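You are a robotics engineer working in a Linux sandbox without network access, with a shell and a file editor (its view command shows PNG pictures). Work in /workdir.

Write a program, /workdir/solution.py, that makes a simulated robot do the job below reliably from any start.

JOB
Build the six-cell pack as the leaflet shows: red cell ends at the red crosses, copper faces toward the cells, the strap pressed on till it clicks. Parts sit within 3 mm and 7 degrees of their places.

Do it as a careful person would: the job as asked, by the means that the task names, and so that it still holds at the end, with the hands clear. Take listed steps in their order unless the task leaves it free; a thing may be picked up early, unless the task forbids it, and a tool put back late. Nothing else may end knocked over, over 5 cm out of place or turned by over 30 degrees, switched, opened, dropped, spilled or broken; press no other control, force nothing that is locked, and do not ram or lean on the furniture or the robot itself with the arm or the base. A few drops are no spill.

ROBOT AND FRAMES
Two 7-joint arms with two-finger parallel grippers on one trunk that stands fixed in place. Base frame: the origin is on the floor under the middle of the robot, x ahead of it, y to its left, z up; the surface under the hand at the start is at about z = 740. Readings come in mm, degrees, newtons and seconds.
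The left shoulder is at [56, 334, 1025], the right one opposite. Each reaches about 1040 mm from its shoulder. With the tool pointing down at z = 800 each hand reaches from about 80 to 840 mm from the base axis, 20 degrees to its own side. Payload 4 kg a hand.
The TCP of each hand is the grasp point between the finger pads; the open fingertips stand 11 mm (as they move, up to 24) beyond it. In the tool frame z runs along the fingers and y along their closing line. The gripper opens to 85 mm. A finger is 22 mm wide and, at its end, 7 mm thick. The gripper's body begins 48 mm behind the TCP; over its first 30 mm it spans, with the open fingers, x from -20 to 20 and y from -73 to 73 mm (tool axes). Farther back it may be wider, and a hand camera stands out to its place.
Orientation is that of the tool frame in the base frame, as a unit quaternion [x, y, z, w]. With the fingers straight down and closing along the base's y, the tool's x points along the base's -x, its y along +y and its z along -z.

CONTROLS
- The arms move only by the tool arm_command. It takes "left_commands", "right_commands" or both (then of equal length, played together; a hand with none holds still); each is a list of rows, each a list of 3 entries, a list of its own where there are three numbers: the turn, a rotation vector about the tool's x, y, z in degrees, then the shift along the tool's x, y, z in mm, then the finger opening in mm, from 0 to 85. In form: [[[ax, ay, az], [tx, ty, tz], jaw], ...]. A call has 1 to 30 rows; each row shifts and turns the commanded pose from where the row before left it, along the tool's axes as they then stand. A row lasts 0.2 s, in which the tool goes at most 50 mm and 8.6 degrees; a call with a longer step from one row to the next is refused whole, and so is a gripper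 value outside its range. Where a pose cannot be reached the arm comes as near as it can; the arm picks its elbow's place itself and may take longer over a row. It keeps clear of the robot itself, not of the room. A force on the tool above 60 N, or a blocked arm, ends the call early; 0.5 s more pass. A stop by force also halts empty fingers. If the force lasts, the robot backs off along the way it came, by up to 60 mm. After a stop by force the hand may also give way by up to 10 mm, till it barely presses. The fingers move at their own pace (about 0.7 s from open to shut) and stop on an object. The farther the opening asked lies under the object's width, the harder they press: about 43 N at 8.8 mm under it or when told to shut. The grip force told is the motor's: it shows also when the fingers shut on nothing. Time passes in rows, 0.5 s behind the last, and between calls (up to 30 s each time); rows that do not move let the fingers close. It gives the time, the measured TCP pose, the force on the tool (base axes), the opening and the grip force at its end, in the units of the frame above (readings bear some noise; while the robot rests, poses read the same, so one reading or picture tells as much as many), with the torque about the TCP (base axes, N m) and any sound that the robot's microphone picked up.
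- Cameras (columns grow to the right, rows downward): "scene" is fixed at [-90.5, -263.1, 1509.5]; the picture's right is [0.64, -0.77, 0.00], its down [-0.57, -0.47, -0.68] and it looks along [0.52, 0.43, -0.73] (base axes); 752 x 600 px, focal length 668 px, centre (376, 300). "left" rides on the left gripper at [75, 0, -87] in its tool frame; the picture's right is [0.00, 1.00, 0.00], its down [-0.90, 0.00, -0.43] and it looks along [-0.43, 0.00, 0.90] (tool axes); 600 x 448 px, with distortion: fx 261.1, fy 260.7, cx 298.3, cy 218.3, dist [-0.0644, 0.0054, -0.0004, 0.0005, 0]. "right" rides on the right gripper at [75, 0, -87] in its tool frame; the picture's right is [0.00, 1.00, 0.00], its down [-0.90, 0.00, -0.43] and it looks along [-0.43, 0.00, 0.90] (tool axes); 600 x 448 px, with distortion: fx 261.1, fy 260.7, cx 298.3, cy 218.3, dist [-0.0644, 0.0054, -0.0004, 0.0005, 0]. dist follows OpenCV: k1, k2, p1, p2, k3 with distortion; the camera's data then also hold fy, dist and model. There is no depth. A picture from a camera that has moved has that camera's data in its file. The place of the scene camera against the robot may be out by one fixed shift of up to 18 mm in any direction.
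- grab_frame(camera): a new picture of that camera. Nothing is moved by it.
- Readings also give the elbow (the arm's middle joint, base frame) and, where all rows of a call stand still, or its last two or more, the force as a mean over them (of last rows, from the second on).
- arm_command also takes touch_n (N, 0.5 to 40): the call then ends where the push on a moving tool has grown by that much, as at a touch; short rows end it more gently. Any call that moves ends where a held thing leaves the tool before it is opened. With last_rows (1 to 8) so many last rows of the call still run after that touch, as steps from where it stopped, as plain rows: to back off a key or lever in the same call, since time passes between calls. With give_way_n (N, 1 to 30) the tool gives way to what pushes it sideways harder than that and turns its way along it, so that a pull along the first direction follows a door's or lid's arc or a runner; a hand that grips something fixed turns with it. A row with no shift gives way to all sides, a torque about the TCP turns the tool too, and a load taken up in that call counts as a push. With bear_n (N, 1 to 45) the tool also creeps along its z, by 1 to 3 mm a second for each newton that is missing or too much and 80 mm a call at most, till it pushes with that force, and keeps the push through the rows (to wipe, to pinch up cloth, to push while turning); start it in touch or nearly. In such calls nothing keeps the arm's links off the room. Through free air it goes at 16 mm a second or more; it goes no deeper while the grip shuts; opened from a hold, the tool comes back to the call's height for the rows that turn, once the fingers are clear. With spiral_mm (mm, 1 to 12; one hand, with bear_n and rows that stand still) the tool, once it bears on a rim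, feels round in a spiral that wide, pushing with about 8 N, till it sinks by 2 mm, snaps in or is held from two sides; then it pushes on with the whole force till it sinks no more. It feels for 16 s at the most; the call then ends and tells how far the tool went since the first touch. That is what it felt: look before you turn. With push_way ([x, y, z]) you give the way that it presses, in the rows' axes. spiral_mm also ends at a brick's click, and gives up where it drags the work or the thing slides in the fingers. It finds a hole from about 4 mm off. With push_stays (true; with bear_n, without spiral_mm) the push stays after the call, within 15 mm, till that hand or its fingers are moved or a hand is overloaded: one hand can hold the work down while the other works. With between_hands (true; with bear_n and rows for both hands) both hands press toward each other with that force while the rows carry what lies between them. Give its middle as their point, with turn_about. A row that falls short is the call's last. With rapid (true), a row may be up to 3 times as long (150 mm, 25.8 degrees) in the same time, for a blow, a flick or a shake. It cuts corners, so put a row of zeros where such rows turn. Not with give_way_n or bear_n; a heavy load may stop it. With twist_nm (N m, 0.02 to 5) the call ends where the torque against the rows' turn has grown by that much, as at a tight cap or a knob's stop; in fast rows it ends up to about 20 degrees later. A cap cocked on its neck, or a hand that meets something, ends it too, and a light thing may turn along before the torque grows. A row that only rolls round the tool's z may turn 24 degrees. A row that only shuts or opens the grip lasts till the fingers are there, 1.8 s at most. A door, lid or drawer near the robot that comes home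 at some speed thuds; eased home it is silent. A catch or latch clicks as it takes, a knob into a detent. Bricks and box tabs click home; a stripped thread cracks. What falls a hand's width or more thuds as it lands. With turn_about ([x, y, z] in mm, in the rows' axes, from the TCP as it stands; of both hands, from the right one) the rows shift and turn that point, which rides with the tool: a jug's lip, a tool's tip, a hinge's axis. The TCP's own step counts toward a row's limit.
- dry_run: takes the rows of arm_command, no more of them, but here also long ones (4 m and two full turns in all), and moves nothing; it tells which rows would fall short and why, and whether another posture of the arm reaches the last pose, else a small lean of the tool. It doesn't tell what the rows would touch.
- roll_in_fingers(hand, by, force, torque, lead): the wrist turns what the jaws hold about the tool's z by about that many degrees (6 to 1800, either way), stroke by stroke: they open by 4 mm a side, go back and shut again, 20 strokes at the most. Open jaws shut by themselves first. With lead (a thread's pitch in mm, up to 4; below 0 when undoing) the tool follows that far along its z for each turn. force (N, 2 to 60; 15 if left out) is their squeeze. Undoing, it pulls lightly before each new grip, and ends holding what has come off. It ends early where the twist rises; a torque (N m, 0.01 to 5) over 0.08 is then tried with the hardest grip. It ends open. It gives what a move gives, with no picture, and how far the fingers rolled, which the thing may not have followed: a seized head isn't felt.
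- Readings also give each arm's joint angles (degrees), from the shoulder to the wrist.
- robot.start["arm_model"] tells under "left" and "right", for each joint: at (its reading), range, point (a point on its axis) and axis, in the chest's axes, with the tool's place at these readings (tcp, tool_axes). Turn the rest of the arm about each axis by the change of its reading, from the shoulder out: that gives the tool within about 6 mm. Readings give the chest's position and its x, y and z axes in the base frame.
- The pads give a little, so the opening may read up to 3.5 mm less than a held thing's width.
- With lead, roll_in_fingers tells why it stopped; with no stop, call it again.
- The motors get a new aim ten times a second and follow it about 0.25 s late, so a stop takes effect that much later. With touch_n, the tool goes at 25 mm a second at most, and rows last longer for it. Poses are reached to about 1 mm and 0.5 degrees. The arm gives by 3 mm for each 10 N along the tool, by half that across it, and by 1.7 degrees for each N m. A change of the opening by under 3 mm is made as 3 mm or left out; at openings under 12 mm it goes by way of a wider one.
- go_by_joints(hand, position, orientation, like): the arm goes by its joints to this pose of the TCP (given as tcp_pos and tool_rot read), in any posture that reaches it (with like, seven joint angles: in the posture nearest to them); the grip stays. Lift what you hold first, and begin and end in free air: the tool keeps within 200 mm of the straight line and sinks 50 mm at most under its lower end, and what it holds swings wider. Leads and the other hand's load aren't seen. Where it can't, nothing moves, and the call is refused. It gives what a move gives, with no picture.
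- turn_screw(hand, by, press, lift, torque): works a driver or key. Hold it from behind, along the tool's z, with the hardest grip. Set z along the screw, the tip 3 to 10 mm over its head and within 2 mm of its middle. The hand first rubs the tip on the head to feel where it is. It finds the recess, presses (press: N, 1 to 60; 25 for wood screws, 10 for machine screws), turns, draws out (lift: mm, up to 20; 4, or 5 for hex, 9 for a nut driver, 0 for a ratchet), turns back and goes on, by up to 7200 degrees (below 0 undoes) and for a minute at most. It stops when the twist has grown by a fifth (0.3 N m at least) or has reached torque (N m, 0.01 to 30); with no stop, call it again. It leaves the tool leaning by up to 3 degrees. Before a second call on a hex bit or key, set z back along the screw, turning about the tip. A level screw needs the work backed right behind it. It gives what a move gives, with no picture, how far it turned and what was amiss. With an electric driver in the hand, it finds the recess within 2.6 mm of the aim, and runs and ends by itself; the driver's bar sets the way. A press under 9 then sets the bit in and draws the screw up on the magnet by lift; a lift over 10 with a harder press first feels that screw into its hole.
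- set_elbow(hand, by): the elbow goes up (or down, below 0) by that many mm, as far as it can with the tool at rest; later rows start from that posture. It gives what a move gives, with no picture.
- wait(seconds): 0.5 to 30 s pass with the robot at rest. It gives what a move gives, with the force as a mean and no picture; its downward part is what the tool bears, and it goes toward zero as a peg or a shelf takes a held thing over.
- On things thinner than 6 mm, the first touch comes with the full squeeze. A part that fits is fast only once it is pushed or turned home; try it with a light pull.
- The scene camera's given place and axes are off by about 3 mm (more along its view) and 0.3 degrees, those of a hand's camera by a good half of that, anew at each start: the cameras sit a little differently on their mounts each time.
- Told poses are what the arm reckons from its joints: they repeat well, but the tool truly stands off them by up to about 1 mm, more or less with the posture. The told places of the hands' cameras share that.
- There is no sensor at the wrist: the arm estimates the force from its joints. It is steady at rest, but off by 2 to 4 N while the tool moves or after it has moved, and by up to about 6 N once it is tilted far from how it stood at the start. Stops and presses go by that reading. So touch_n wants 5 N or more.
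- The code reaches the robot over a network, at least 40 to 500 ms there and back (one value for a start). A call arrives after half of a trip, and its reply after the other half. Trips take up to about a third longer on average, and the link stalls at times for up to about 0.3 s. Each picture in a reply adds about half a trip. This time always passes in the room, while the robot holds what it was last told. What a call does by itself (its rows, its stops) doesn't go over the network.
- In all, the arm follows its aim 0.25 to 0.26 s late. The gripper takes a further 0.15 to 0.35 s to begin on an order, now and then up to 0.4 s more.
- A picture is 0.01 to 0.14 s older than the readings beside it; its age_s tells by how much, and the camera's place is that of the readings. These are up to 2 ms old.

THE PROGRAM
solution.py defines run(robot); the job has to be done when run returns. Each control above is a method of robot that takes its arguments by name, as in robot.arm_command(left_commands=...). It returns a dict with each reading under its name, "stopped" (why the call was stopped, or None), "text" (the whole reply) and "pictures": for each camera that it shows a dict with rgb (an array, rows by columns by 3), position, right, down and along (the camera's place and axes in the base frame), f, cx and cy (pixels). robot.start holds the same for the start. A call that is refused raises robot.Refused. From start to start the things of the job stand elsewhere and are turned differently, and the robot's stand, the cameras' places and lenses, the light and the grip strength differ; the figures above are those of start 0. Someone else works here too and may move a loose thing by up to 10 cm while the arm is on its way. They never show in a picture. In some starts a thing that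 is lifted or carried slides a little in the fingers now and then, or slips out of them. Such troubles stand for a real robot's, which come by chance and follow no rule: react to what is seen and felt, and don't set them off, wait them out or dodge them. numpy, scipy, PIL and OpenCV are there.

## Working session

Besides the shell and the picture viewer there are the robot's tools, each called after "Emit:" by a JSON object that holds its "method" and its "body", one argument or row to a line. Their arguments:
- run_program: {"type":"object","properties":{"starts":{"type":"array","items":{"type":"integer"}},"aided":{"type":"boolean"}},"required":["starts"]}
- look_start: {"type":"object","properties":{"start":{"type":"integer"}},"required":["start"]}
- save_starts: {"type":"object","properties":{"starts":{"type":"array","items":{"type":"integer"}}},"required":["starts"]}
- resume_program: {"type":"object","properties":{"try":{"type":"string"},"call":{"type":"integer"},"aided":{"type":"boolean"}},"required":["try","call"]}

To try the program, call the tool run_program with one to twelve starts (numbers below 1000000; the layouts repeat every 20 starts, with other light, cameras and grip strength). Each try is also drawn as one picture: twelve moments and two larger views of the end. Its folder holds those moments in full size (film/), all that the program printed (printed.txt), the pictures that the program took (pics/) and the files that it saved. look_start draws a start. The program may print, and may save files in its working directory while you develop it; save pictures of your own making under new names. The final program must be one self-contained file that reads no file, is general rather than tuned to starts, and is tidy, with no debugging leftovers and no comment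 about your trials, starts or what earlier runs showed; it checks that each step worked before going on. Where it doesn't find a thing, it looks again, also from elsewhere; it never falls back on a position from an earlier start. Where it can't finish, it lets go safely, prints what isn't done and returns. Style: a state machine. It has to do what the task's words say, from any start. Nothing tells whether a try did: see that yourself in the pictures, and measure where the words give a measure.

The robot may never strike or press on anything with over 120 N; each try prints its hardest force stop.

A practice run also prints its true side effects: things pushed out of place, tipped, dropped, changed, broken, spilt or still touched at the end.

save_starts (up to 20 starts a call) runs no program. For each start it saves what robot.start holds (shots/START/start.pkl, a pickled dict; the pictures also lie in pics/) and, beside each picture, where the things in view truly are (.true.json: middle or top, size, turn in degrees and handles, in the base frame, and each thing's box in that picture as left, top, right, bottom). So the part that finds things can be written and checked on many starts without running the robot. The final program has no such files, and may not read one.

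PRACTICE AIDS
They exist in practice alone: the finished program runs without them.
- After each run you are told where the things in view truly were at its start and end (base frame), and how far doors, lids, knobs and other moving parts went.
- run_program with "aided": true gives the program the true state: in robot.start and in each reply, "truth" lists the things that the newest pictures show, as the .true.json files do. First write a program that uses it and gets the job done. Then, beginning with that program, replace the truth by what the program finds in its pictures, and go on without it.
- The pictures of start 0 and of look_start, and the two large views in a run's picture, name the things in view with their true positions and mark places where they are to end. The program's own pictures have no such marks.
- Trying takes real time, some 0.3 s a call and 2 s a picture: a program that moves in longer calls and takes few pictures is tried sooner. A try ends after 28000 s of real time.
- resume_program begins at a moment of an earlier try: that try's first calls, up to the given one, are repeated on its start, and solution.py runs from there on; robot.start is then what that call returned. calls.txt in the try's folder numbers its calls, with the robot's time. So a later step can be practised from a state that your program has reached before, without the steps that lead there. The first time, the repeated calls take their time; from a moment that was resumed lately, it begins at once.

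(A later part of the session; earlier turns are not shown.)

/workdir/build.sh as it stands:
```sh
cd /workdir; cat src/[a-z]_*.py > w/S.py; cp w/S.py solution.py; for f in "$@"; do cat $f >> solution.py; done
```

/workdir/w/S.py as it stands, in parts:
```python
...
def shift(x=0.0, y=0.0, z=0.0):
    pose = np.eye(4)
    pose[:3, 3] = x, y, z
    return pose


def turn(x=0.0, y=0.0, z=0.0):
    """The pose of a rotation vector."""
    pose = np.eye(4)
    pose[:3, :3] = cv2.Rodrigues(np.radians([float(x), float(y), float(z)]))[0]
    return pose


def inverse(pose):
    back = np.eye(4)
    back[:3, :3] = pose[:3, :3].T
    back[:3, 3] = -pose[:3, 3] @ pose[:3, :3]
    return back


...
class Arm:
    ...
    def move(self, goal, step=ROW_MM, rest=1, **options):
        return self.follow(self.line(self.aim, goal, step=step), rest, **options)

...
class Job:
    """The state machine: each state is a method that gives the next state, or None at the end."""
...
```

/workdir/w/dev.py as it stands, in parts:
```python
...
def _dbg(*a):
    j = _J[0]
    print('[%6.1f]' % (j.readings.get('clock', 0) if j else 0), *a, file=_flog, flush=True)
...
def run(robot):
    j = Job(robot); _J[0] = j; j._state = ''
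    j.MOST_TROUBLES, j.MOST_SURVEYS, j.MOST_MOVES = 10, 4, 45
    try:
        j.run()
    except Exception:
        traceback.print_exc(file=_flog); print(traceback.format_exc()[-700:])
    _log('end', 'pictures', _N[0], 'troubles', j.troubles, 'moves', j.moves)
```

Emit:
{"method": "run_program", "body": {
  "starts": [120,122,123,124,126,129,130,132],
  "aided": true
}}

```text
start 120: the program ran to its end; ended at 1007 s after 675 calls; force stops 0; side effects: none; picture: runs/024_start120/film.png
truly, at the start (base frame, mm): green cell middle [420.0, 109.0, 759.0], turned -90.0 degrees; green cell middle [420.0, 63.0, 759.0], turned -90.0 degrees; green cell middle [420.0, 17.0, 759.0], turned -90.0 degrees; green cell middle [419.0, -29.0, 759.0], turned -90.0 degrees; green cell middle [419.0, -75.0, 759.0], turned -90.0 degrees; green cell middle [419.0, -118.0, 759.0], turned -90.0 degrees; cell link middle [292.0, 211.0, 758.0], turned -134.0 degrees; cell link middle [504.0, 136.0, 745.0], turned 37.0 degrees; cell link middle [280.0, 93.0, 758.0], turned 68.0 degrees; cell link middle [649.0, 251.0, 758.0], turned 158.0 degrees; cell link middle [267.0, -73.0, 758.0], turned 144.0 degrees; red terminal middle [274.0, -199.0, 759.0], turned 94.0 degrees; black terminal middle [235.0, 105.0, 759.0], turned 70.0 degrees; cell strap middle [340.0, 0.0, 749.0], turned -81.0 degrees; aerial tube middle [486.0, 289.0, 797.0], turned -90.0 degrees; tall blue damper stay middle [550.0, 291.0, 774.0], turned -90.0 degrees
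truly, at the end (base frame, mm): green cell middle [515.0, 29.0, 756.0], turned -90.0 degrees; green cell middle [515.0, 56.0, 756.0], turned 90.0 degrees; green cell middle [515.0, 2.0, 756.0], turned 90.0 degrees; green cell middle [515.0, -25.0, 756.0], turned -90.0 degrees; green cell middle [515.0, -52.0, 756.0], turned 90.0 degrees; green cell middle [514.0, -78.0, 756.0], turned -90.0 degrees; cell link middle [487.0, 15.0, 763.0], turned -90.0 degrees; cell link middle [487.0, -38.0, 763.0], turned -90.0 degrees; cell link middle [542.0, -11.0, 763.0], turned 90.0 degrees; cell link middle [542.0, 42.0, 763.0], turned 90.0 degrees; cell link middle [542.0, -66.0, 763.0], turned 90.0 degrees; red terminal middle [486.0, 55.0, 764.0], turned -90.0 degrees; black terminal middle [487.0, -79.0, 764.0], turned -91.0 degrees; cell strap middle [514.0, -12.0, 778.0], turned -90.0 degrees; white lamp lens middle [428.0, -546.0, 746.0], turned -90.0 degrees; white lamp lens middle [358.0, -551.0, 746.0], turned -90.0 degrees
aim: the part left the fingers
1 of 14: cell seated
2 of 14: cell seated
3 of 14: cell seated
4 of 14: cell seated
5 of 14: cell seated
6 of 14: cell seated
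7 of 14: link seated
8 of 14: link seated
9 of 14: link seated
10 of 14: link seated
set_down: the part left the fingers
11 of 14: link seated
12 of 14: black terminal seated
13 of 14: red terminal seated
14 of 14: strap seated
the pack is built
[1007.2 c72] end pictures 100 troubles 2 moves 17

start 122: the program ran to its end; ended at 915 s after 651 calls; force stops 0; side effects: none; picture: runs/024_start122/film.png
truly, at the start (base frame, mm): green cell middle [401.0, 92.0, 759.0], turned -92.0 degrees; green cell middle [399.0, 46.0, 759.0], turned -92.0 degrees; green cell middle [398.0, 0.0, 759.0], turned -92.0 degrees; green cell middle [396.0, -45.0, 759.0], turned -92.0 degrees; green cell middle [395.0, -91.0, 759.0], turned -92.0 degrees; green cell middle [393.0, -134.0, 759.0], turned -92.0 degrees; cell link middle [293.0, 175.0, 758.0], turned -9.0 degrees; cell link middle [479.0, 135.0, 758.0], turned -175.0 degrees; cell link middle [369.0, 208.0, 758.0], turned -82.0 degrees; cell link middle [569.0, 123.0, 745.0], turned -145.0 degrees; cell link middle [488.0, -277.0, 758.0], turned -33.0 degrees; red terminal middle [575.0, -38.0, 759.0], turned 31.0 degrees; black terminal middle [251.0, -6.0, 759.0], turned -38.0 degrees; cell strap middle [326.0, -22.0, 749.0], turned 94.0 degrees; aerial tube middle [486.0, 289.0, 797.0], turned -90.0 degrees; body post middle [438.0, 289.0, 778.0], turned -90.0 degrees
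truly, at the end (base frame, mm): green cell middle [515.0, 4.0, 756.0], turned 90.0 degrees; green cell middle [515.0, 58.0, 756.0], turned 90.0 degrees; green cell middle [515.0, 31.0, 756.0], turned -91.0 degrees; green cell middle [516.0, -21.0, 756.0], turned -90.0 degrees; green cell middle [516.0, -49.0, 756.0], turned 90.0 degrees; green cell middle [516.0, -75.0, 756.0], turned -90.0 degrees; cell link middle [487.0, 19.0, 763.0], turned -90.0 degrees; cell link middle [543.0, 45.0, 763.0], turned 90.0 degrees; cell link middle [543.0, -62.0, 763.0], turned 90.0 degrees; cell link middle [487.0, -36.0, 763.0], turned -90.0 degrees; cell link middle [543.0, -8.0, 763.0], turned 90.0 degrees; red terminal middle [488.0, 59.0, 764.0], turned -90.0 degrees; black terminal middle [488.0, -76.0, 764.0], turned -90.0 degrees; cell strap middle [515.0, -9.0, 778.0], turned -90.0 degrees; white lamp lens middle [428.0, -546.0, 746.0], turned -90.0 degrees; buggy frame middle [480.0, 583.0, 761.0], turned -90.0 degrees
1 of 14: cell seated
2 of 14: cell seated
3 of 14: cell seated
4 of 14: cell seated
5 of 14: cell seated
6 of 14: cell seated
7 of 14: link seated
8 of 14: link seated
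9 of 14: link seated
10 of 14: link seated
11 of 14: link seated
12 of 14: black terminal seated
13 of 14: red terminal seated
14 of 14: strap seated
the pack is built
[ 914.9 c70] end pictures 95 troubles 0 moves 17

start 123: the program ran to its end; ended at 949 s after 632 calls; force stops 0; side effects: none; picture: runs/024_start123/film.png
truly, at the start (base frame, mm): green cell middle [421.0, -7.0, 759.0], turned -88.0 degrees; green cell middle [423.0, -53.0, 759.0], turned -88.0 degrees; green cell middle [424.0, -99.0, 759.0], turned -88.0 degrees; green cell middle [426.0, -145.0, 759.0], turned -88.0 degrees; green cell middle [427.0, -191.0, 759.0], turned -88.0 degrees; green cell middle [428.0, -233.0, 759.0], turned -88.0 degrees; cell link middle [377.0, 121.0, 766.0], turned -78.0 degrees; cell link middle [469.0, 43.0, 758.0], turned -178.0 degrees; cell link middle [483.0, 91.0, 766.0], turned -92.0 degrees; cell link middle [590.0, 77.0, 745.0], turned -101.0 degrees; cell link middle [601.0, -203.0, 758.0], turned 117.0 degrees; red terminal middle [305.0, 49.0, 759.0], turned -157.0 degrees; black terminal middle [351.0, -18.0, 759.0], turned 65.0 degrees; cell strap middle [290.0, -117.0, 749.0], turned 90.0 degrees; tall blue damper stay middle [550.0, 191.0, 774.0], turned -90.0 degrees; aerial tube middle [486.0, 189.0, 797.0], turned -90.0 degrees
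truly, at the end (base frame, mm): green cell middle [514.0, -124.0, 756.0], turned -90.0 degrees; green cell middle [514.0, -43.0, 756.0], turned 90.0 degrees; green cell middle [513.0, -70.0, 756.0], turned -90.0 degrees; green cell middle [514.0, -98.0, 756.0], turned 91.0 degrees; green cell middle [513.0, -177.0, 756.0], turned -90.0 degrees; green cell middle [513.0, -152.0, 756.0], turned 89.0 degrees; cell link middle [541.0, -111.0, 763.0], turned 90.0 degrees; cell link middle [542.0, -164.0, 763.0], turned 90.0 degrees; cell link middle [541.0, -57.0, 763.0], turned 90.0 degrees; cell link middle [486.0, -138.0, 763.0], turned -90.0 degrees; cell link middle [486.0, -84.0, 763.0], turned -90.0 degrees; red terminal middle [486.0, -44.0, 764.0], turned -90.0 degrees; black terminal middle [486.0, -178.0, 764.0], turned -90.0 degrees; cell strap middle [514.0, -111.0, 778.0], turned -90.0 degrees; yellow lamp lens middle [428.0, -574.0, 746.0], turned -90.0 degrees; yellow lamp lens middle [358.0, -579.0, 746.0], turned -90.0 degrees
1 of 14: cell seated
2 of 14: cell seated
3 of 14: cell seated
4 of 14: cell seated
5 of 14: cell seated
6 of 14: cell seated
7 of 14: link seated
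8 of 14: link seated
9 of 14: link seated
10 of 14: link seated
11 of 14: link seated
12 of 14: black terminal seated
13 of 14: red terminal seated
14 of 14: strap seated
the pack is built
[ 948.6 c68] end pictures 94 troubles 0 moves 17

start 124: the program ran to its end; ended at 804 s after 601 calls; force stops 0; side effects: none; picture: runs/024_start124/film.png
truly, at the start (base frame, mm): green cell middle [412.0, 156.0, 759.0], turned -91.0 degrees; green cell middle [411.0, 110.0, 759.0], turned -91.0 degrees; green cell middle [411.0, 64.0, 759.0], turned -91.0 degrees; green cell middle [410.0, 18.0, 759.0], turned -91.0 degrees; green cell middle [409.0, -28.0, 759.0], turned -91.0 degrees; green cell middle [408.0, -70.0, 759.0], turned -91.0 degrees; cell link middle [327.0, 264.0, 766.0], turned -144.0 degrees; cell link middle [424.0, 272.0, 766.0], turned 176.0 degrees; cell link middle [488.0, 167.0, 758.0], turned 175.0 degrees; cell link middle [555.0, 244.0, 758.0], turned -20.0 degrees; cell link middle [519.0, -239.0, 758.0], turned 165.0 degrees; red terminal middle [374.0, -236.0, 759.0], turned 45.0 degrees; black terminal middle [282.0, -137.0, 759.0], turned 175.0 degrees; cell strap middle [290.0, 30.0, 749.0], turned -102.0 degrees; tall blue damper stay middle [550.0, 341.0, 774.0], turned -90.0 degrees; aerial tube middle [486.0, 339.0, 797.0], turned -90.0 degrees
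truly, at the end (base frame, mm): green cell middle [515.0, -28.0, 756.0], turned -89.0 degrees; green cell middle [514.0, 105.0, 756.0], turned 91.0 degrees; green cell middle [514.0, 79.0, 756.0], turned -89.0 degrees; green cell middle [514.0, 51.0, 756.0], turned 91.0 degrees; green cell middle [514.0, 25.0, 756.0], turned -89.0 degrees; green cell middle [514.0, -2.0, 756.0], turned 90.0 degrees; cell link middle [487.0, 11.0, 763.0], turned -89.0 degrees; cell link middle [487.0, 65.0, 763.0], turned -90.0 degrees; cell link middle [542.0, -15.0, 763.0], turned 90.0 degrees; cell link middle [541.0, 92.0, 763.0], turned 90.0 degrees; cell link middle [542.0, 38.0, 763.0], turned 91.0 degrees; red terminal middle [486.0, 105.0, 764.0], turned -91.0 degrees; black terminal middle [487.0, -29.0, 764.0], turned -89.0 degrees; cell strap middle [514.0, 38.0, 778.0], turned -90.0 degrees; white lamp lens middle [428.0, -496.0, 746.0], turned -90.0 degrees; white lamp lens middle [358.0, -501.0, 746.0], turned -90.0 degrees
1 of 14: cell seated
2 of 14: cell seated
3 of 14: cell seated
4 of 14: cell seated
5 of 14: cell seated
6 of 14: cell seated
7 of 14: link seated
8 of 14: link seated
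9 of 14: link seated
10 of 14: link seated
11 of 14: link seated
12 of 14: black terminal seated
13 of 14: red terminal seated
grasp: the fingers missed the strap
14 of 14: strap seated
the pack is built
[ 803.9 c62] end pictures 91 troubles 1 moves 15

start 126: the program ran to its end; ended at 973 s after 695 calls; force stops 0; side effects: none; picture: runs/024_start126/film.png
truly, at the start (base frame, mm): green cell middle [529.0, 151.0, 759.0], turned -91.0 degrees; green cell middle [528.0, 105.0, 759.0], turned -91.0 degrees; green cell middle [528.0, 59.0, 759.0], turned -91.0 degrees; green cell middle [527.0, 13.0, 759.0], turned -91.0 degrees; green cell middle [527.0, -33.0, 759.0], turned -91.0 degrees; green cell middle [526.0, -76.0, 759.0], turned -91.0 degrees; cell link middle [446.0, 182.0, 758.0], turned 119.0 degrees; cell link middle [401.0, 68.0, 758.0], turned 72.0 degrees; cell link middle [358.0, 198.0, 758.0], turned -73.0 degrees; cell link middle [588.0, 213.0, 747.0], turned 129.0 degrees; cell link middle [391.0, -45.0, 758.0], turned 66.0 degrees; red terminal middle [669.0, -226.0, 759.0], turned -126.0 degrees; black terminal middle [656.0, -197.0, 745.0], turned -57.0 degrees; cell strap middle [460.0, 31.0, 749.0], turned -96.0 degrees; body post middle [538.0, 339.0, 778.0], turned -90.0 degrees; strap thumb nut middle [490.0, 339.0, 754.0], turned -90.0 degrees
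truly, at the end (base frame, mm): green cell middle [619.0, 106.0, 756.0], turned 90.0 degrees; green cell middle [620.0, -28.0, 756.0], turned -89.0 degrees; green cell middle [619.0, 80.0, 756.0], turned -90.0 degrees; green cell middle [620.0, 26.0, 756.0], turned -90.0 degrees; green cell middle [620.0, -1.0, 756.0], turned 91.0 degrees; green cell middle [619.0, 52.0, 756.0], turned 91.0 degrees; cell link middle [647.0, 40.0, 763.0], turned 91.0 degrees; cell link middle [647.0, 93.0, 763.0], turned 90.0 degrees; cell link middle [591.0, 66.0, 763.0], turned -89.0 degrees; cell link middle [592.0, 12.0, 763.0], turned -90.0 degrees; cell link middle [648.0, -14.0, 763.0], turned 90.0 degrees; red terminal middle [591.0, 106.0, 764.0], turned -89.0 degrees; black terminal middle [593.0, -28.0, 764.0], turned -89.0 degrees; cell strap middle [620.0, 39.0, 778.0], turned -89.0 degrees; white lamp lens middle [458.0, -501.0, 746.0], turned -90.0 degrees; steering servo middle [418.0, 413.0, 762.0], turned -90.0 degrees
1 of 14: cell seated
2 of 14: cell seated
3 of 14: cell seated
4 of 14: cell seated
5 of 14: cell seated
6 of 14: cell seated
7 of 14: link seated
8 of 14: link seated
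9 of 14: link seated
10 of 14: link seated
grasp: the fingers missed the link
11 of 14: link seated
12 of 14: black terminal seated
13 of 14: red terminal seated
14 of 14: strap seated
the pack is built
[ 972.8 c77] end pictures 99 troubles 1 moves 18

start 129: the program ran to its end; ended at 871 s after 667 calls; force stops 0; side effects: none; picture: runs/024_start129/film.png
truly, at the start (base frame, mm): green cell middle [383.0, 105.0, 759.0], turned -88.0 degrees; green cell middle [385.0, 59.0, 759.0], turned -88.0 degrees; green cell middle [386.0, 13.0, 759.0], turned -88.0 degrees; green cell middle [388.0, -33.0, 759.0], turned -88.0 degrees; green cell middle [390.0, -79.0, 759.0], turned -88.0 degrees; green cell middle [391.0, -121.0, 759.0], turned -88.0 degrees; cell link middle [286.0, 139.0, 758.0], turned 109.0 degrees; cell link middle [435.0, 207.0, 766.0], turned 96.0 degrees; cell link middle [263.0, 64.0, 758.0], turned -22.0 degrees; cell link middle [672.0, 257.0, 758.0], turned 77.0 degrees; cell link middle [310.0, -230.0, 758.0], turned 46.0 degrees; red terminal middle [373.0, -189.0, 759.0], turned 16.0 degrees; black terminal middle [564.0, -219.0, 759.0], turned 110.0 degrees; cell strap middle [325.0, -10.0, 749.0], turned -90.0 degrees; tall blue damper stay middle [550.0, 291.0, 774.0], turned -90.0 degrees; short red damper stay middle [550.0, 347.0, 767.0], turned -90.0 degrees
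truly, at the end (base frame, mm): green cell middle [517.0, 5.0, 756.0], turned 90.0 degrees; green cell middle [518.0, 59.0, 756.0], turned 90.0 degrees; green cell middle [517.0, 32.0, 756.0], turned -90.0 degrees; green cell middle [517.0, -22.0, 756.0], turned -90.0 degrees; green cell middle [518.0, -49.0, 756.0], turned 90.0 degrees; green cell middle [518.0, -75.0, 756.0], turned -90.0 degrees; cell link middle [545.0, -62.0, 763.0], turned 90.0 degrees; cell link middle [545.0, 45.0, 763.0], turned 91.0 degrees; cell link middle [545.0, -9.0, 763.0], turned 90.0 degrees; cell link middle [490.0, -35.0, 763.0], turned -90.0 degrees; cell link middle [490.0, 18.0, 763.0], turned -90.0 degrees; red terminal middle [490.0, 58.0, 764.0], turned -90.0 degrees; black terminal middle [490.0, -76.0, 764.0], turned -91.0 degrees; cell strap middle [517.0, -9.0, 778.0], turned -90.0 degrees; white lamp lens middle [428.0, -546.0, 746.0], turned -90.0 degrees; white lamp lens middle [358.0, -551.0, 746.0], turned -90.0 degrees
1 of 14: cell seated
2 of 14: cell seated
3 of 14: cell seated
4 of 14: cell seated
5 of 14: cell seated
6 of 14: cell seated
7 of 14: link seated
8 of 14: link seated
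9 of 14: link seated
10 of 14: link seated
grasp: the part left the fingers
11 of 14: link seated
12 of 14: black terminal seated
13 of 14: red terminal seated
grasp: the fingers missed the strap
14 of 14: strap seated
the pack is built
[ 871.3 c67] end pictures 99 troubles 2 moves 17

start 130: the program ran to its end; ended at 1092 s after 613 calls; force stops 0; side effects: none; picture: runs/024_start130/film.png
truly, at the start (base frame, mm): green cell middle [442.0, 50.0, 759.0], turned -92.0 degrees; green cell middle [441.0, 4.0, 759.0], turned -92.0 degrees; green cell middle [439.0, -42.0, 759.0], turned -92.0 degrees; green cell middle [437.0, -88.0, 759.0], turned -92.0 degrees; green cell middle [435.0, -134.0, 759.0], turned -92.0 degrees; green cell middle [433.0, -176.0, 759.0], turned -92.0 degrees; cell link middle [297.0, -197.0, 758.0], turned 179.0 degrees; cell link middle [313.0, -60.0, 758.0], turned -106.0 degrees; cell link middle [453.0, 156.0, 766.0], turned -169.0 degrees; cell link middle [572.0, 176.0, 747.0], turned -54.0 degrees; cell link middle [326.0, -237.0, 758.0], turned -31.0 degrees; red terminal middle [489.0, -327.0, 759.0], turned 109.0 degrees; black terminal middle [561.0, -193.0, 759.0], turned 115.0 degrees; cell strap middle [368.0, -35.0, 749.0], turned -89.0 degrees; link board middle [510.0, 126.0, 746.0], turned -96.0 degrees; terminal board middle [512.0, -255.0, 746.0], turned -90.0 degrees
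truly, at the end (base frame, mm): green cell middle [564.0, -47.0, 756.0], turned 90.0 degrees; green cell middle [564.0, -20.0, 756.0], turned -91.0 degrees; green cell middle [564.0, 7.0, 756.0], turned 90.0 degrees; green cell middle [564.0, -73.0, 756.0], turned -90.0 degrees; green cell middle [564.0, -100.0, 756.0], turned 89.0 degrees; green cell middle [564.0, -127.0, 756.0], turned -90.0 degrees; cell link middle [592.0, -114.0, 763.0], turned 90.0 degrees; cell link middle [592.0, -59.0, 763.0], turned 90.0 degrees; cell link middle [592.0, -6.0, 763.0], turned 90.0 degrees; cell link middle [536.0, -86.0, 763.0], turned -90.0 degrees; cell link middle [536.0, -32.0, 763.0], turned -90.0 degrees; red terminal middle [536.0, 7.0, 764.0], turned -90.0 degrees; black terminal middle [537.0, -127.0, 764.0], turned -90.0 degrees; cell strap middle [564.0, -60.0, 778.0], turned -90.0 degrees; yellow lamp lens middle [408.0, -529.0, 746.0], turned -90.0 degrees; white lamp lens middle [408.0, -601.0, 746.0], turned -90.0 degrees
1 of 14: cell seated
2 of 14: cell seated
3 of 14: cell seated
4 of 14: cell seated
5 of 14: cell seated
6 of 14: cell seated
7 of 14: link seated
8 of 14: link seated
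9 of 14: link seated
10 of 14: link seated
11 of 14: link seated
12 of 14: black terminal seated
13 of 14: red terminal seated
14 of 14: strap seated
the pack is built
[1091.4 c68] end pictures 92 troubles 0 moves 16

start 132: the program ran to its end; ended at 1155 s after 668 calls; force stops 0; side effects: none; picture: runs/024_start132/film.png
truly, at the start (base frame, mm): green cell middle [440.0, 46.0, 759.0], turned -88.0 degrees; green cell middle [442.0, 0.0, 759.0], turned -88.0 degrees; green cell middle [444.0, -46.0, 759.0], turned -88.0 degrees; green cell middle [445.0, -92.0, 759.0], turned -88.0 degrees; green cell middle [447.0, -138.0, 759.0], turned -88.0 degrees; green cell middle [449.0, -181.0, 759.0], turned -88.0 degrees; cell link middle [371.0, 158.0, 758.0], turned -177.0 degrees; cell link middle [518.0, 80.0, 758.0], turned 14.0 degrees; cell link middle [447.0, 194.0, 750.0], turned -152.0 degrees; cell link middle [631.0, 128.0, 758.0], turned 93.0 degrees; cell link middle [318.0, -276.0, 758.0], turned 173.0 degrees; red terminal middle [501.0, 14.0, 759.0], turned 100.0 degrees; black terminal middle [304.0, -156.0, 759.0], turned 116.0 degrees; cell strap middle [355.0, 6.0, 749.0], turned 85.0 degrees; aerial tube middle [536.0, 239.0, 797.0], turned -90.0 degrees; body post middle [488.0, 239.0, 778.0], turned -90.0 degrees
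truly, at the end (base frame, mm): green cell middle [567.0, -72.0, 756.0], turned -91.0 degrees; green cell middle [566.0, -46.0, 756.0], turned 90.0 degrees; green cell middle [567.0, 8.0, 756.0], turned 90.0 degrees; green cell middle [567.0, -19.0, 756.0], turned -91.0 degrees; green cell middle [567.0, -99.0, 756.0], turned 90.0 degrees; green cell middle [567.0, -126.0, 756.0], turned -90.0 degrees; cell link middle [594.0, -59.0, 763.0], turned 90.0 degrees; cell link middle [595.0, -6.0, 763.0], turned 90.0 degrees; cell link middle [539.0, -86.0, 763.0], turned -90.0 degrees; cell link middle [595.0, -113.0, 763.0], turned 90.0 degrees; cell link middle [539.0, -32.0, 763.0], turned -90.0 degrees; red terminal middle [540.0, 8.0, 764.0], turned -90.0 degrees; black terminal middle [539.0, -126.0, 764.0], turned -90.0 degrees; cell strap middle [567.0, -59.0, 778.0], turned -90.0 degrees; yellow lamp lens middle [408.0, -529.0, 746.0], turned -90.0 degrees; white lamp lens middle [408.0, -601.0, 746.0], turned -90.0 degrees
1 of 14: cell seated
grasp: the part left the fingers
2 of 14: cell seated
3 of 14: cell seated
4 of 14: cell seated
5 of 14: cell seated
6 of 14: cell seated
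7 of 14: link seated
8 of 14: link seated
9 of 14: link seated
10 of 14: link seated
11 of 14: link seated
12 of 14: black terminal seated
13 of 14: red terminal seated
14 of 14: strap seated
the pack is built
[1154.4 c73] end pictures 97 troubles 1 moves 17
```

```bash
cd /workdir && for s in 124 129 126; do echo == $s; n=$(grep -n "TROUBLE grasp the fingers missed" runs/024_start$s/log.txt | head -1 | cut -d: -f1); sed -n "$((n-10)),$((n+16))p" runs/024_start$s/log.txt | cut -c1-170; done
```

```text
== 124
[ 724.8] STATE choose
[ 724.8]   move strap [290.18  30.2  750.45] tilt 0 left grip 0 cost 11 seat 13
[ 724.8] STATE examine
[ 733.9]   view 83 left [285. 103. 854.] yaw -12 q 25 22 130
[ 733.9]     truth  strap 290 30 749 y-102 t0;
[ 736.5]   view 84 left [305.  27. 829.] yaw -12 q 34 31 122
[ 736.5]     truth cradle 513 39 759 y-90 t0;  strap 290 30 749 y-102 t0;
[ 736.5]     settle strap 1.00 sense 0.00 at [290.9  30.1 751.1] d [ 0.7 -0.1  0.6] [-0. -0. -0.] tilt 0.1
[ 736.5] STATE grasp
[ 741.2]     feel off [-0.2 -0.1  0.3] Fz 2 w 67.1
[ 745.6]   TROUBLE grasp the fingers missed the strap
[ 745.6] STATE recover
[ 750.3] STATE search
[ 753.1]   view 85 left [281. -55. 910.] yaw -0 q 44 28 108
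[ 753.1]     truth
[ 756.1]   view 86 left [281. 116. 910.] yaw 0 q 23 13 128
[ 756.1]     truth
[ 758.8]   view 87 left [221.  30. 910.] yaw 0 q 39 17 107
[ 758.8]     truth
[ 758.8]     find strap [('0.98', [344, -29, 751])]
[ 758.8] STATE choose
[ 758.8]   move strap [344.5  -28.74 750.93] tilt 0 left grip 0 cost 1 seat 13
[ 758.8] STATE examine
[ 762.4]   view 88 left [339.  44. 854.] yaw -12 q 28 30 130
[ 762.4]     truth cradle 513 39 759 y-90 t0;  strap 344 -28 749 y-102 t0;
[ 765.1]   view 89 left [359. -31. 829.] yaw -12 q 36 39 125
[ 765.1]     truth  strap 344 -28 749 y-102 t0;
== 129
[ 790.1] STATE choose
[ 790.1]   move strap [325.1  -10.14 751.1 ] tilt 0 right grip 0 cost 5 seat 13
[ 790.1] STATE examine
[ 799.7]   view 91 right [305.  60. 854.] yaw -0 q 36 38 99
[ 799.7]     truth cradle 516 -10 759 y-90 t0;  strap 325 -10 749 y-90 t0;
[ 802.4]   view 92 right [340. -10. 830.] yaw -0 q 26 37 105
[ 802.4]     truth cradle 516 -10 759 y-90 t0;  strap 326 57 749 y-90 t0;
[ 802.4]     settle strap 0.72 sense 0.00 at [325.2  -9.9 751.2] d [0.1 0.2 0.1] [ 0. -0.  0.] tilt 0.0
[ 802.4] STATE grasp
[ 808.2]     feel off [0.2 0.  0.8] Fz 5 w 67.2
[ 812.8]   TROUBLE grasp the fingers missed the strap
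[ 812.8] STATE recover
[ 817.5] STATE search
[ 820.4]   view 93 right [314. -94. 910.] yaw 0 q 9 21 118
[ 820.4]     truth
[ 823.4]   view 94 right [315.  76. 909.] yaw -0 q 34 37 101
[ 823.4]     truth
[ 826.1]   view 95 right [256. -10. 910.] yaw 0 q 28 25 101
[ 826.1]     truth
[ 826.1]     fit cradle 3 0.65 231 at [516.4  -9.8 759.5] d [ 0.2 -0.1  0.2] [ 0.  -0.  -0.1]
[ 826.1]     find strap [('0.98', [327, 56, 751])]
[ 826.1] STATE choose
[ 826.1]   move strap [327.    56.   751.06] tilt 0 right grip 0 cost 0 seat 13
[ 826.1] STATE examine
[ 829.7]   view 96 right [307. -14. 854.] yaw 0 q 26 33 103
[ 829.7]     truth cradle 516 -10 759 y-90 t0;  strap 328 56 749 y-90 t0;
[ 832.4]   view 97 right [342.  56. 829.] yaw -0 q 33 42 101
== 126
[ 560.1] STATE choose
[ 560.1]   move link [587.07 213.08 749.4 ] tilt 99 left grip 40 cost 83 STOP [ 388.5  -146.13  740.  ] up 1.0
[ 560.1] STATE examine
[ 571.8]   view 66 left [523. 248. 855.] yaw 40 q 38 38 44
[ 571.8]     truth l link 588 213 747 y129 t99;
[ 574.6]   view 67 left [594. 216. 830.] yaw 39 q 36 46 52
[ 574.6]     truth l link 588 213 747 y129 t99;
[ 574.6]     settle link 0.92 sense 2.17 at [586.5 213.  748.1] d [-0.6 -0.1 -1.3] [0.9 0.5 0.2] tilt 99.6
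[ 574.6] STATE grasp
[ 580.3]     feel off [-0.5 -0.1  0.5] Fz -0 w 57.3
[ 584.3]   TROUBLE grasp the fingers missed the link
[ 584.3] STATE recover
[ 588.8] STATE search
[ 593.0]   view 68 left [577. 129. 910.] yaw 0 q 1 46 139
[ 593.0]     truth cradle 615 39 759 y-90 t0;
[ 596.1]   view 69 left [536. 281. 911.] yaw 30 q -16 35 125
[ 596.1]     truth
[ 599.2]   view 70 left [516. 213. 910.] yaw 0 q -12 37 142
[ 599.2]     truth
[ 599.2]     fit cradle 3 0.67 282 at [614.6  38.4 759.6] d [-0.1 -1.   0.2] [ 0.  -0.  -0.2]
[ 599.2]     sits 10 False 0.06 5 fill 9.00 sense 9.00 off [ 1.7  1.9 -0.3 -0.2  0.2 -0.4]
[ 599.2]     find link [('0.88', [524, 207, 748])]
[ 599.2] STATE choose
[ 599.2]   move link [524.3  206.51 747.91] tilt 99 left grip 40 cost 65 STOP [ 388.5  -146.13  740.  ] up 1.0
[ 599.2] STATE examine
[ 608.5]   view 71 left [459. 242. 853.] yaw 39 q 59 35 35
[ 608.5]     truth l link 526 206 745 y129 t96;
```

```bash
cd /workdir && cat > w/x4.py <<'E'


# ---- dev: pretend that the cradle was moved (shifts the belief, not the world)
_examine, _insert = Job.examine, Job.insert
def _plan(self):
    if not hasattr(self, '_inj'):
        rng = np.random.default_rng(int(abs(self.robot.start['left_tcp_pos'][0] * 10 + self.robot.start['right_tcp_pos'][1] * 77)))
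        self._inj = {int(k): (rng.choice(['examine', 'examine', 'insert']), rng.uniform(-18, 8), rng.choice([-1, 1]) * rng.uniform(8, 70), rng.uniform(-8, 8))
                     for k in (rng.integers(0, 6), rng.integers(6, 14))}
    return self._inj
def _hit(self, where):
    k = len(self.filled); e = _plan(self).get(k)
    if not e or e[0] != where or not self.move.seat: return None
    del self._inj[k]
    c = shift(*self.pack.centre); d = shift(e[1], e[2]) @ c @ turn(z=e[3] * (where == 'examine')) @ inverse(c)
    print('INJECT', where, k, np.round(e[1:])); _dbg('INJECT', where, k, np.round(e[1:]))
    self.pack.pose = d @ self.pack.pose; self.move.target = d @ self.move.target
    return d
def examine(self):
    _hit(self, 'examine'); return _examine(self)
def insert(self):
    d = _hit(self, 'insert')
    if d is not None: self.move.arm.move(d @ self.move.arm.aim, 15.0)
    return _insert(self)
Job.examine, Job.insert = examine, insert
E
sed -i 's/= 10, 4, 45/= 14, 6, 50/' w/dev.py; bash build.sh w/dev.py w/x4.py; python -c "import solution"
```

```text
(no output)
```

Emit:
{"method": "run_program", "body": {
  "starts": [133,136,137,139,141,144],
  "aided": true
}}

```text
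start 133: the program ran to its end; ended at 1701 s after 1124 calls; force stops 0; side effects: none; picture: runs/025_start133/film.png
truly, at the start (base frame, mm): green cell middle [397.0, 99.0, 759.0], turned -92.0 degrees; green cell middle [395.0, 53.0, 759.0], turned -92.0 degrees; green cell middle [393.0, 7.0, 759.0], turned -92.0 degrees; green cell middle [391.0, -39.0, 759.0], turned -92.0 degrees; green cell middle [389.0, -85.0, 759.0], turned -92.0 degrees; green cell middle [387.0, -127.0, 759.0], turned -92.0 degrees; cell link middle [465.0, 134.0, 758.0], turned 152.0 degrees; cell link middle [327.0, 192.0, 758.0], turned 68.0 degrees; cell link middle [623.0, 235.0, 758.0], turned 166.0 degrees; cell link middle [543.0, 128.0, 747.0], turned 132.0 degrees; cell link middle [329.0, -243.0, 758.0], turned -122.0 degrees; red terminal middle [537.0, -296.0, 759.0], turned -148.0 degrees; black terminal middle [264.0, -168.0, 759.0], turned 95.0 degrees; cell strap middle [263.0, 5.0, 749.0], turned -97.0 degrees; aerial tube middle [486.0, 289.0, 797.0], turned -90.0 degrees; tall blue damper stay middle [550.0, 291.0, 774.0], turned -90.0 degrees
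truly, at the end (base frame, mm): green cell middle [511.0, 89.0, 756.0], turned 90.0 degrees; green cell middle [512.0, 62.0, 756.0], turned -90.0 degrees; green cell middle [512.0, 9.0, 756.0], turned -89.0 degrees; green cell middle [512.0, 36.0, 756.0], turned 90.0 degrees; green cell middle [513.0, -45.0, 756.0], turned -89.0 degrees; green cell middle [512.0, -18.0, 756.0], turned 90.0 degrees; cell link middle [539.0, 22.0, 763.0], turned 90.0 degrees; cell link middle [540.0, -32.0, 763.0], turned 91.0 degrees; cell link middle [540.0, 76.0, 763.0], turned 90.0 degrees; cell link middle [507.0, 109.0, 777.0], turned -5.0 degrees; cell link middle [505.0, 100.0, 783.0], turned -7.0 degrees; red terminal middle [537.0, -296.0, 759.0], turned -148.0 degrees; black terminal middle [264.0, -168.0, 759.0], turned 95.0 degrees; cell strap middle [263.0, 5.0, 749.0], turned -97.0 degrees; white lamp lens middle [428.0, -546.0, 746.0], turned -90.0 degrees; white lamp lens middle [358.0, -551.0, 746.0], turned -90.0 degrees
1 of 14: cell seated
2 of 14: cell seated
3 of 14: cell seated
4 of 14: cell seated
INJECT examine 4 [-2. 23. -1.]
the cradle is not where it was
5 of 14: cell seated
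6 of 14: cell seated
7 of 14: link seated
8 of 14: link seated
9 of 14: link seated
10 of 14: link seated
INJECT examine 10 [ -4. -55.  -4.]
the cradle is not where it was
follow_cradle: the left hand fell short
the cradle is not where it was
a link is missing
a link shows badly in its seat, but lies nowhere else
grasp: the fingers came down on something
a link is not where it was
grasp: the fingers came down on something
a cell is not where it was
grasp: the fingers came down on something
a cell is not where it was
a cell is missing
a link shows badly in its seat, but lies nowhere else
grasp: the fingers came down on something
a cell is not where it was
not done: cell, link, black terminal, red terminal, strap
[1701.1 c224] end pictures 206 troubles 5 moves 24

start 136: the program ran to its end; ended at 1175 s after 849 calls; force stops 0; side effects: none; picture: runs/025_start136/film.png
truly, at the start (base frame, mm): green cell middle [453.0, 157.0, 759.0], turned -84.0 degrees; green cell middle [458.0, 111.0, 759.0], turned -84.0 degrees; green cell middle [463.0, 65.0, 759.0], turned -84.0 degrees; green cell middle [468.0, 19.0, 759.0], turned -84.0 degrees; green cell middle [473.0, -26.0, 759.0], turned -84.0 degrees; green cell middle [478.0, -68.0, 759.0], turned -84.0 degrees; cell link middle [583.0, 281.0, 758.0], turned 178.0 degrees; cell link middle [496.0, 284.0, 747.0], turned -42.0 degrees; cell link middle [300.0, 142.0, 758.0], turned 110.0 degrees; cell link middle [392.0, 196.0, 758.0], turned 71.0 degrees; cell link middle [372.0, -183.0, 758.0], turned 171.0 degrees; red terminal middle [584.0, -202.0, 759.0], turned 59.0 degrees; black terminal middle [320.0, 34.0, 759.0], turned -74.0 degrees; cell strap middle [390.0, -21.0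, 749.0], turned -90.0 degrees; terminal board middle [512.0, -155.0, 746.0], turned -90.0 degrees; body post middle [488.0, 339.0, 778.0], turned -90.0 degrees
truly, at the end (base frame, mm): green cell middle [573.0, -30.0, 756.0], turned -89.0 degrees; green cell middle [568.0, 104.0, 756.0], turned 91.0 degrees; green cell middle [572.0, -4.0, 756.0], turned 91.0 degrees; green cell middle [570.0, 77.0, 756.0], turned -88.0 degrees; green cell middle [570.0, 50.0, 756.0], turned 91.0 degrees; green cell middle [571.0, 24.0, 756.0], turned -88.0 degrees; cell link middle [598.0, 37.0, 763.0], turned 92.0 degrees; cell link middle [544.0, 9.0, 763.0], turned -89.0 degrees; cell link middle [600.0, -16.0, 763.0], turned 92.0 degrees; cell link middle [542.0, 62.0, 763.0], turned -88.0 degrees; cell link middle [597.0, 91.0, 763.0], turned 92.0 degrees; red terminal middle [541.0, 103.0, 764.0], turned -89.0 degrees; black terminal middle [545.0, -31.0, 764.0], turned -88.0 degrees; cell strap middle [571.0, 36.0, 778.0], turned -88.0 degrees; pack strap middle [388.0, 553.0, 749.0], turned -90.0 degrees; white lamp lens middle [408.0, -501.0, 746.0], turned -90.0 degrees
INJECT examine 0 [-8. 25.  4.]
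the cradle is not where it was
1 of 14: cell seated
2 of 14: cell seated
3 of 14: cell seated
4 of 14: cell seated
5 of 14: cell seated
6 of 14: cell seated
7 of 14: link seated
8 of 14: link seated
9 of 14: link seated
10 of 14: link seated
11 of 14: link seated
INJECT insert 11 [ 0. 34.  6.]
the cradle is not where it was
12 of 14: black terminal seated
13 of 14: red terminal seated
14 of 14: strap seated
the pack is built
[1175.2 c110] end pictures 130 troubles 0 moves 18

start 137: the program ran to its end; ended at 1430 s after 1115 calls; force stops 0; side effects: none; picture: runs/025_start137/film.png
truly, at the start (base frame, mm): green cell middle [459.0, 55.0, 759.0], turned -92.0 degrees; green cell middle [457.0, 9.0, 759.0], turned -92.0 degrees; green cell middle [456.0, -37.0, 759.0], turned -92.0 degrees; green cell middle [454.0, -83.0, 759.0], turned -92.0 degrees; green cell middle [452.0, -129.0, 759.0], turned -92.0 degrees; green cell middle [451.0, -171.0, 759.0], turned -92.0 degrees; cell link middle [311.0, -42.0, 758.0], turned 86.0 degrees; cell link middle [295.0, 113.0, 758.0], turned 114.0 degrees; cell link middle [379.0, 71.0, 758.0], turned 165.0 degrees; cell link middle [635.0, 75.0, 758.0], turned 73.0 degrees; cell link middle [651.0, -312.0, 746.0], turned -79.0 degrees; red terminal middle [516.0, 77.0, 759.0], turned -98.0 degrees; black terminal middle [639.0, -101.0, 759.0], turned -3.0 degrees; cell strap middle [379.0, -100.0, 749.0], turned -89.0 degrees; aerial tube middle [536.0, 239.0, 797.0], turned -90.0 degrees; body post middle [488.0, 239.0, 778.0], turned -90.0 degrees
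truly, at the end (base frame, mm): green cell middle [347.0, 87.0, 751.0], turned -90.0 degrees; green cell middle [567.0, 5.0, 756.0], turned 91.0 degrees; green cell middle [567.0, -21.0, 756.0], turned -88.0 degrees; green cell middle [568.0, -49.0, 756.0], turned 91.0 degrees; green cell middle [569.0, -75.0, 756.0], turned -88.0 degrees; green cell middle [569.0, -102.0, 756.0], turned 92.0 degrees; cell link middle [596.0, -61.0, 763.0], turned 92.0 degrees; cell link middle [597.0, -114.0, 763.0], turned 91.0 degrees; cell link middle [595.0, -8.0, 763.0], turned 91.0 degrees; cell link middle [540.0, -36.0, 763.0], turned -88.0 degrees; cell link middle [541.0, -89.0, 763.0], turned -89.0 degrees; red terminal middle [539.0, 4.0, 764.0], turned -89.0 degrees; black terminal middle [543.0, -130.0, 764.0], turned -89.0 degrees; cell strap middle [379.0, -100.0, 749.0], turned -89.0 degrees; yellow lamp lens middle [408.0, -529.0, 746.0], turned -90.0 degrees; white lamp lens middle [408.0, -601.0, 746.0], turned -90.0 degrees
1 of 14: cell seated
2 of 14: cell seated
3 of 14: cell seated
4 of 14: cell seated
5 of 14: cell seated
INJECT insert 5 [  8. -68.   6.]
the cell is not seen in its seat
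the cradle is not where it was
7 of 14: link seated
8 of 14: link seated
9 of 14: link seated
INJECT insert 9 [  1. -41.   1.]
the cradle is not where it was
10 of 14: link seated
11 of 14: link seated
12 of 14: black terminal seated
13 of 14: red terminal seated
no grip suits a cell
the cradle is not where it was
the cradle is not where it was
the cradle is not where it was
not done: cell, strap
[1429.7 c142] end pictures 183 troubles 0 moves 20

start 139: the program ran to its end; ended at 1282 s after 953 calls; force stops 0; side effects: none; picture: runs/025_start139/film.png
truly, at the start (base frame, mm): green cell middle [455.0, 53.0, 759.0], turned -90.0 degrees; green cell middle [455.0, 7.0, 759.0], turned -90.0 degrees; green cell middle [455.0, -39.0, 759.0], turned -90.0 degrees; green cell middle [455.0, -85.0, 759.0], turned -90.0 degrees; green cell middle [455.0, -131.0, 759.0], turned -90.0 degrees; green cell middle [455.0, -173.0, 759.0], turned -90.0 degrees; cell link middle [317.0, 69.0, 758.0], turned -107.0 degrees; cell link middle [406.0, 148.0, 746.0], turned -57.0 degrees; cell link middle [360.0, 218.0, 758.0], turned 177.0 degrees; cell link middle [532.0, 76.0, 758.0], turned -35.0 degrees; cell link middle [361.0, -309.0, 758.0], turned -77.0 degrees; red terminal middle [673.0, -302.0, 759.0], turned -159.0 degrees; black terminal middle [310.0, -110.0, 759.0], turned 88.0 degrees; cell strap middle [379.0, -46.0, 749.0], turned 96.0 degrees; terminal board middle [512.0, -255.0, 746.0], turned -90.0 degrees; body post middle [488.0, 239.0, 778.0], turned -90.0 degrees
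truly, at the end (base frame, mm): green cell middle [566.0, -72.0, 756.0], turned -90.0 degrees; green cell middle [565.0, 9.0, 756.0], turned 90.0 degrees; green cell middle [566.0, -99.0, 756.0], turned 90.0 degrees; green cell middle [566.0, -19.0, 756.0], turned -90.0 degrees; green cell middle [566.0, -46.0, 756.0], turned 90.0 degrees; green cell middle [567.0, -126.0, 756.0], turned -90.0 degrees; cell link middle [593.0, -58.0, 763.0], turned 90.0 degrees; cell link middle [538.0, -86.0, 763.0], turned -90.0 degrees; cell link middle [594.0, -112.0, 763.0], turned 90.0 degrees; cell link middle [593.0, -5.0, 763.0], turned 90.0 degrees; red terminal middle [537.0, 8.0, 764.0], turned -90.0 degrees; cell strap middle [566.0, -58.0, 778.0], turned -90.0 degrees; yellow lamp lens middle [408.0, -529.0, 746.0], turned -90.0 degrees; white lamp lens middle [408.0, -601.0, 746.0], turned -90.0 degrees; white lamp lens middle [478.0, -596.0, 746.0], turned -90.0 degrees; yellow lamp lens middle [478.0, -524.0, 746.0], turned -90.0 degrees
1 of 14: cell seated
2 of 14: cell seated
INJECT examine 2 [-11.  19.  -7.]
the cell is not seen well in the hand
the cell is not seen well in the hand
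the cell is not seen well in the hand
the cell is not seen well in the hand
the cradle is not where it was
3 of 14: cell seated
4 of 14: cell seated
5 of 14: cell seated
6 of 14: cell seated
7 of 14: link seated
8 of 14: link seated
9 of 14: link seated
10 of 14: link seated
INJECT examine 10 [-8. 23.  2.]
the cradle is not where it was
11 of 14: link seated
12 of 14: black terminal seated
13 of 14: red terminal seated
14 of 14: strap seated
the pack is built
[1281.6 c119] end pictures 146 troubles 0 moves 23

start 141: the program ran to its end; ended at 1253 s after 911 calls; force stops 0; side effects: none; picture: runs/025_start141/film.png
truly, at the start (base frame, mm): green cell middle [384.0, 116.0, 759.0], turned -90.0 degrees; green cell middle [384.0, 70.0, 759.0], turned -90.0 degrees; green cell middle [384.0, 24.0, 759.0], turned -90.0 degrees; green cell middle [384.0, -22.0, 759.0], turned -90.0 degrees; green cell middle [383.0, -68.0, 759.0], turned -90.0 degrees; green cell middle [383.0, -110.0, 759.0], turned -90.0 degrees; cell link middle [334.0, 221.0, 758.0], turned -66.0 degrees; cell link middle [295.0, 148.0, 758.0], turned -148.0 degrees; cell link middle [508.0, 214.0, 766.0], turned 47.0 degrees; cell link middle [495.0, 158.0, 766.0], turned 171.0 degrees; cell link middle [341.0, -230.0, 758.0], turned -50.0 degrees; red terminal middle [505.0, -241.0, 759.0], turned 4.0 degrees; black terminal middle [584.0, -102.0, 759.0], turned -20.0 degrees; cell strap middle [325.0, -10.0, 749.0], turned -90.0 degrees; tall blue damper stay middle [550.0, 291.0, 774.0], turned -90.0 degrees; aerial tube middle [486.0, 289.0, 797.0], turned -90.0 degrees
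truly, at the end (base frame, mm): green cell middle [519.0, 4.0, 756.0], turned 92.0 degrees; green cell middle [518.0, 57.0, 756.0], turned 92.0 degrees; green cell middle [518.0, 31.0, 756.0], turned -88.0 degrees; green cell middle [521.0, -50.0, 756.0], turned 92.0 degrees; green cell middle [521.0, -22.0, 756.0], turned -89.0 degrees; green cell middle [522.0, -76.0, 756.0], turned 90.0 degrees; cell link middle [491.0, 17.0, 763.0], turned -88.0 degrees; cell link middle [549.0, -62.0, 763.0], turned 91.0 degrees; cell link middle [546.0, 45.0, 763.0], turned 92.0 degrees; cell link middle [548.0, -8.0, 763.0], turned 92.0 degrees; cell link middle [493.0, -37.0, 763.0], turned -88.0 degrees; red terminal middle [490.0, 57.0, 764.0], turned -88.0 degrees; black terminal middle [494.0, -77.0, 764.0], turned -89.0 degrees; cell strap middle [520.0, -9.0, 778.0], turned -88.0 degrees; white lamp lens middle [428.0, -546.0, 746.0], turned -90.0 degrees; buggy frame middle [480.0, 583.0, 761.0], turned -90.0 degrees
1 of 14: cell seated
2 of 14: cell seated
3 of 14: cell seated
INJECT examine 3 [-14.  16.   4.]
the cradle is not where it was
4 of 14: cell seated
5 of 14: cell seated
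a cell is not where it was
6 of 14: cell seated
7 of 14: link seated
8 of 14: link seated
INJECT insert 8 [ -7. -43.  -6.]
the cradle is not where it was
9 of 14: link seated
10 of 14: link seated
11 of 14: link seated
12 of 14: black terminal seated
13 of 14: red terminal seated
14 of 14: strap seated
the pack is built
[1253.2 c115] end pictures 137 troubles 0 moves 19

start 144: the program ran to its end; ended at 1255 s after 900 calls; force stops 0; side effects: none; picture: runs/025_start144/film.png
truly, at the start (base frame, mm): green cell middle [412.0, 156.0, 759.0], turned -91.0 degrees; green cell middle [411.0, 110.0, 759.0], turned -91.0 degrees; green cell middle [411.0, 64.0, 759.0], turned -91.0 degrees; green cell middle [410.0, 18.0, 759.0], turned -91.0 degrees; green cell middle [409.0, -28.0, 759.0], turned -91.0 degrees; green cell middle [408.0, -70.0, 759.0], turned -91.0 degrees; cell link middle [327.0, 264.0, 766.0], turned -144.0 degrees; cell link middle [424.0, 272.0, 766.0], turned 176.0 degrees; cell link middle [488.0, 167.0, 758.0], turned 175.0 degrees; cell link middle [555.0, 244.0, 758.0], turned -20.0 degrees; cell link middle [519.0, -239.0, 758.0], turned 165.0 degrees; red terminal middle [375.0, -236.0, 759.0], turned 45.0 degrees; black terminal middle [282.0, -137.0, 759.0], turned 175.0 degrees; cell strap middle [290.0, 31.0, 749.0], turned -102.0 degrees; short red damper stay middle [550.0, 397.0, 767.0], turned -90.0 degrees; terminal board middle [462.0, -155.0, 746.0], turned -90.0 degrees
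truly, at the end (base frame, mm): green cell middle [514.0, 9.0, 756.0], turned 90.0 degrees; green cell middle [514.0, 115.0, 756.0], turned 91.0 degrees; green cell middle [514.0, 89.0, 756.0], turned -90.0 degrees; green cell middle [514.0, 62.0, 756.0], turned 90.0 degrees; green cell middle [515.0, 35.0, 756.0], turned -90.0 degrees; green cell middle [514.0, -19.0, 756.0], turned 90.0 degrees; cell link middle [487.0, 21.0, 763.0], turned -90.0 degrees; cell link middle [542.0, 102.0, 763.0], turned 91.0 degrees; cell link middle [486.0, 75.0, 763.0], turned -90.0 degrees; cell link middle [542.0, 48.0, 763.0], turned 90.0 degrees; cell link middle [542.0, -5.0, 763.0], turned 90.0 degrees; red terminal middle [486.0, 116.0, 764.0], turned -90.0 degrees; black terminal middle [486.0, -19.0, 764.0], turned -90.0 degrees; cell strap middle [514.0, 48.0, 778.0], turned -90.0 degrees; white lamp lens middle [428.0, -496.0, 746.0], turned -90.0 degrees; white lamp lens middle [358.0, -501.0, 746.0], turned -90.0 degrees
1 of 14: cell seated
2 of 14: cell seated
3 of 14: cell seated
4 of 14: cell seated
INJECT insert 4 [-13.  59.   3.]
the cell is not seen well in the hand
the cell is not seen well in the hand
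a cell is not where it was
the cell is not seen well in the hand
the cradle is not where it was
5 of 14: cell seated
6 of 14: cell seated
7 of 14: link seated
8 of 14: link seated
9 of 14: link seated
10 of 14: link seated
11 of 14: link seated
12 of 14: black terminal seated
INJECT examine 12 [ -7. -25.   6.]
the cradle is not where it was
13 of 14: red terminal seated
14 of 14: strap seated
the pack is built
[1255.3 c107] end pictures 140 troubles 0 moves 20
```

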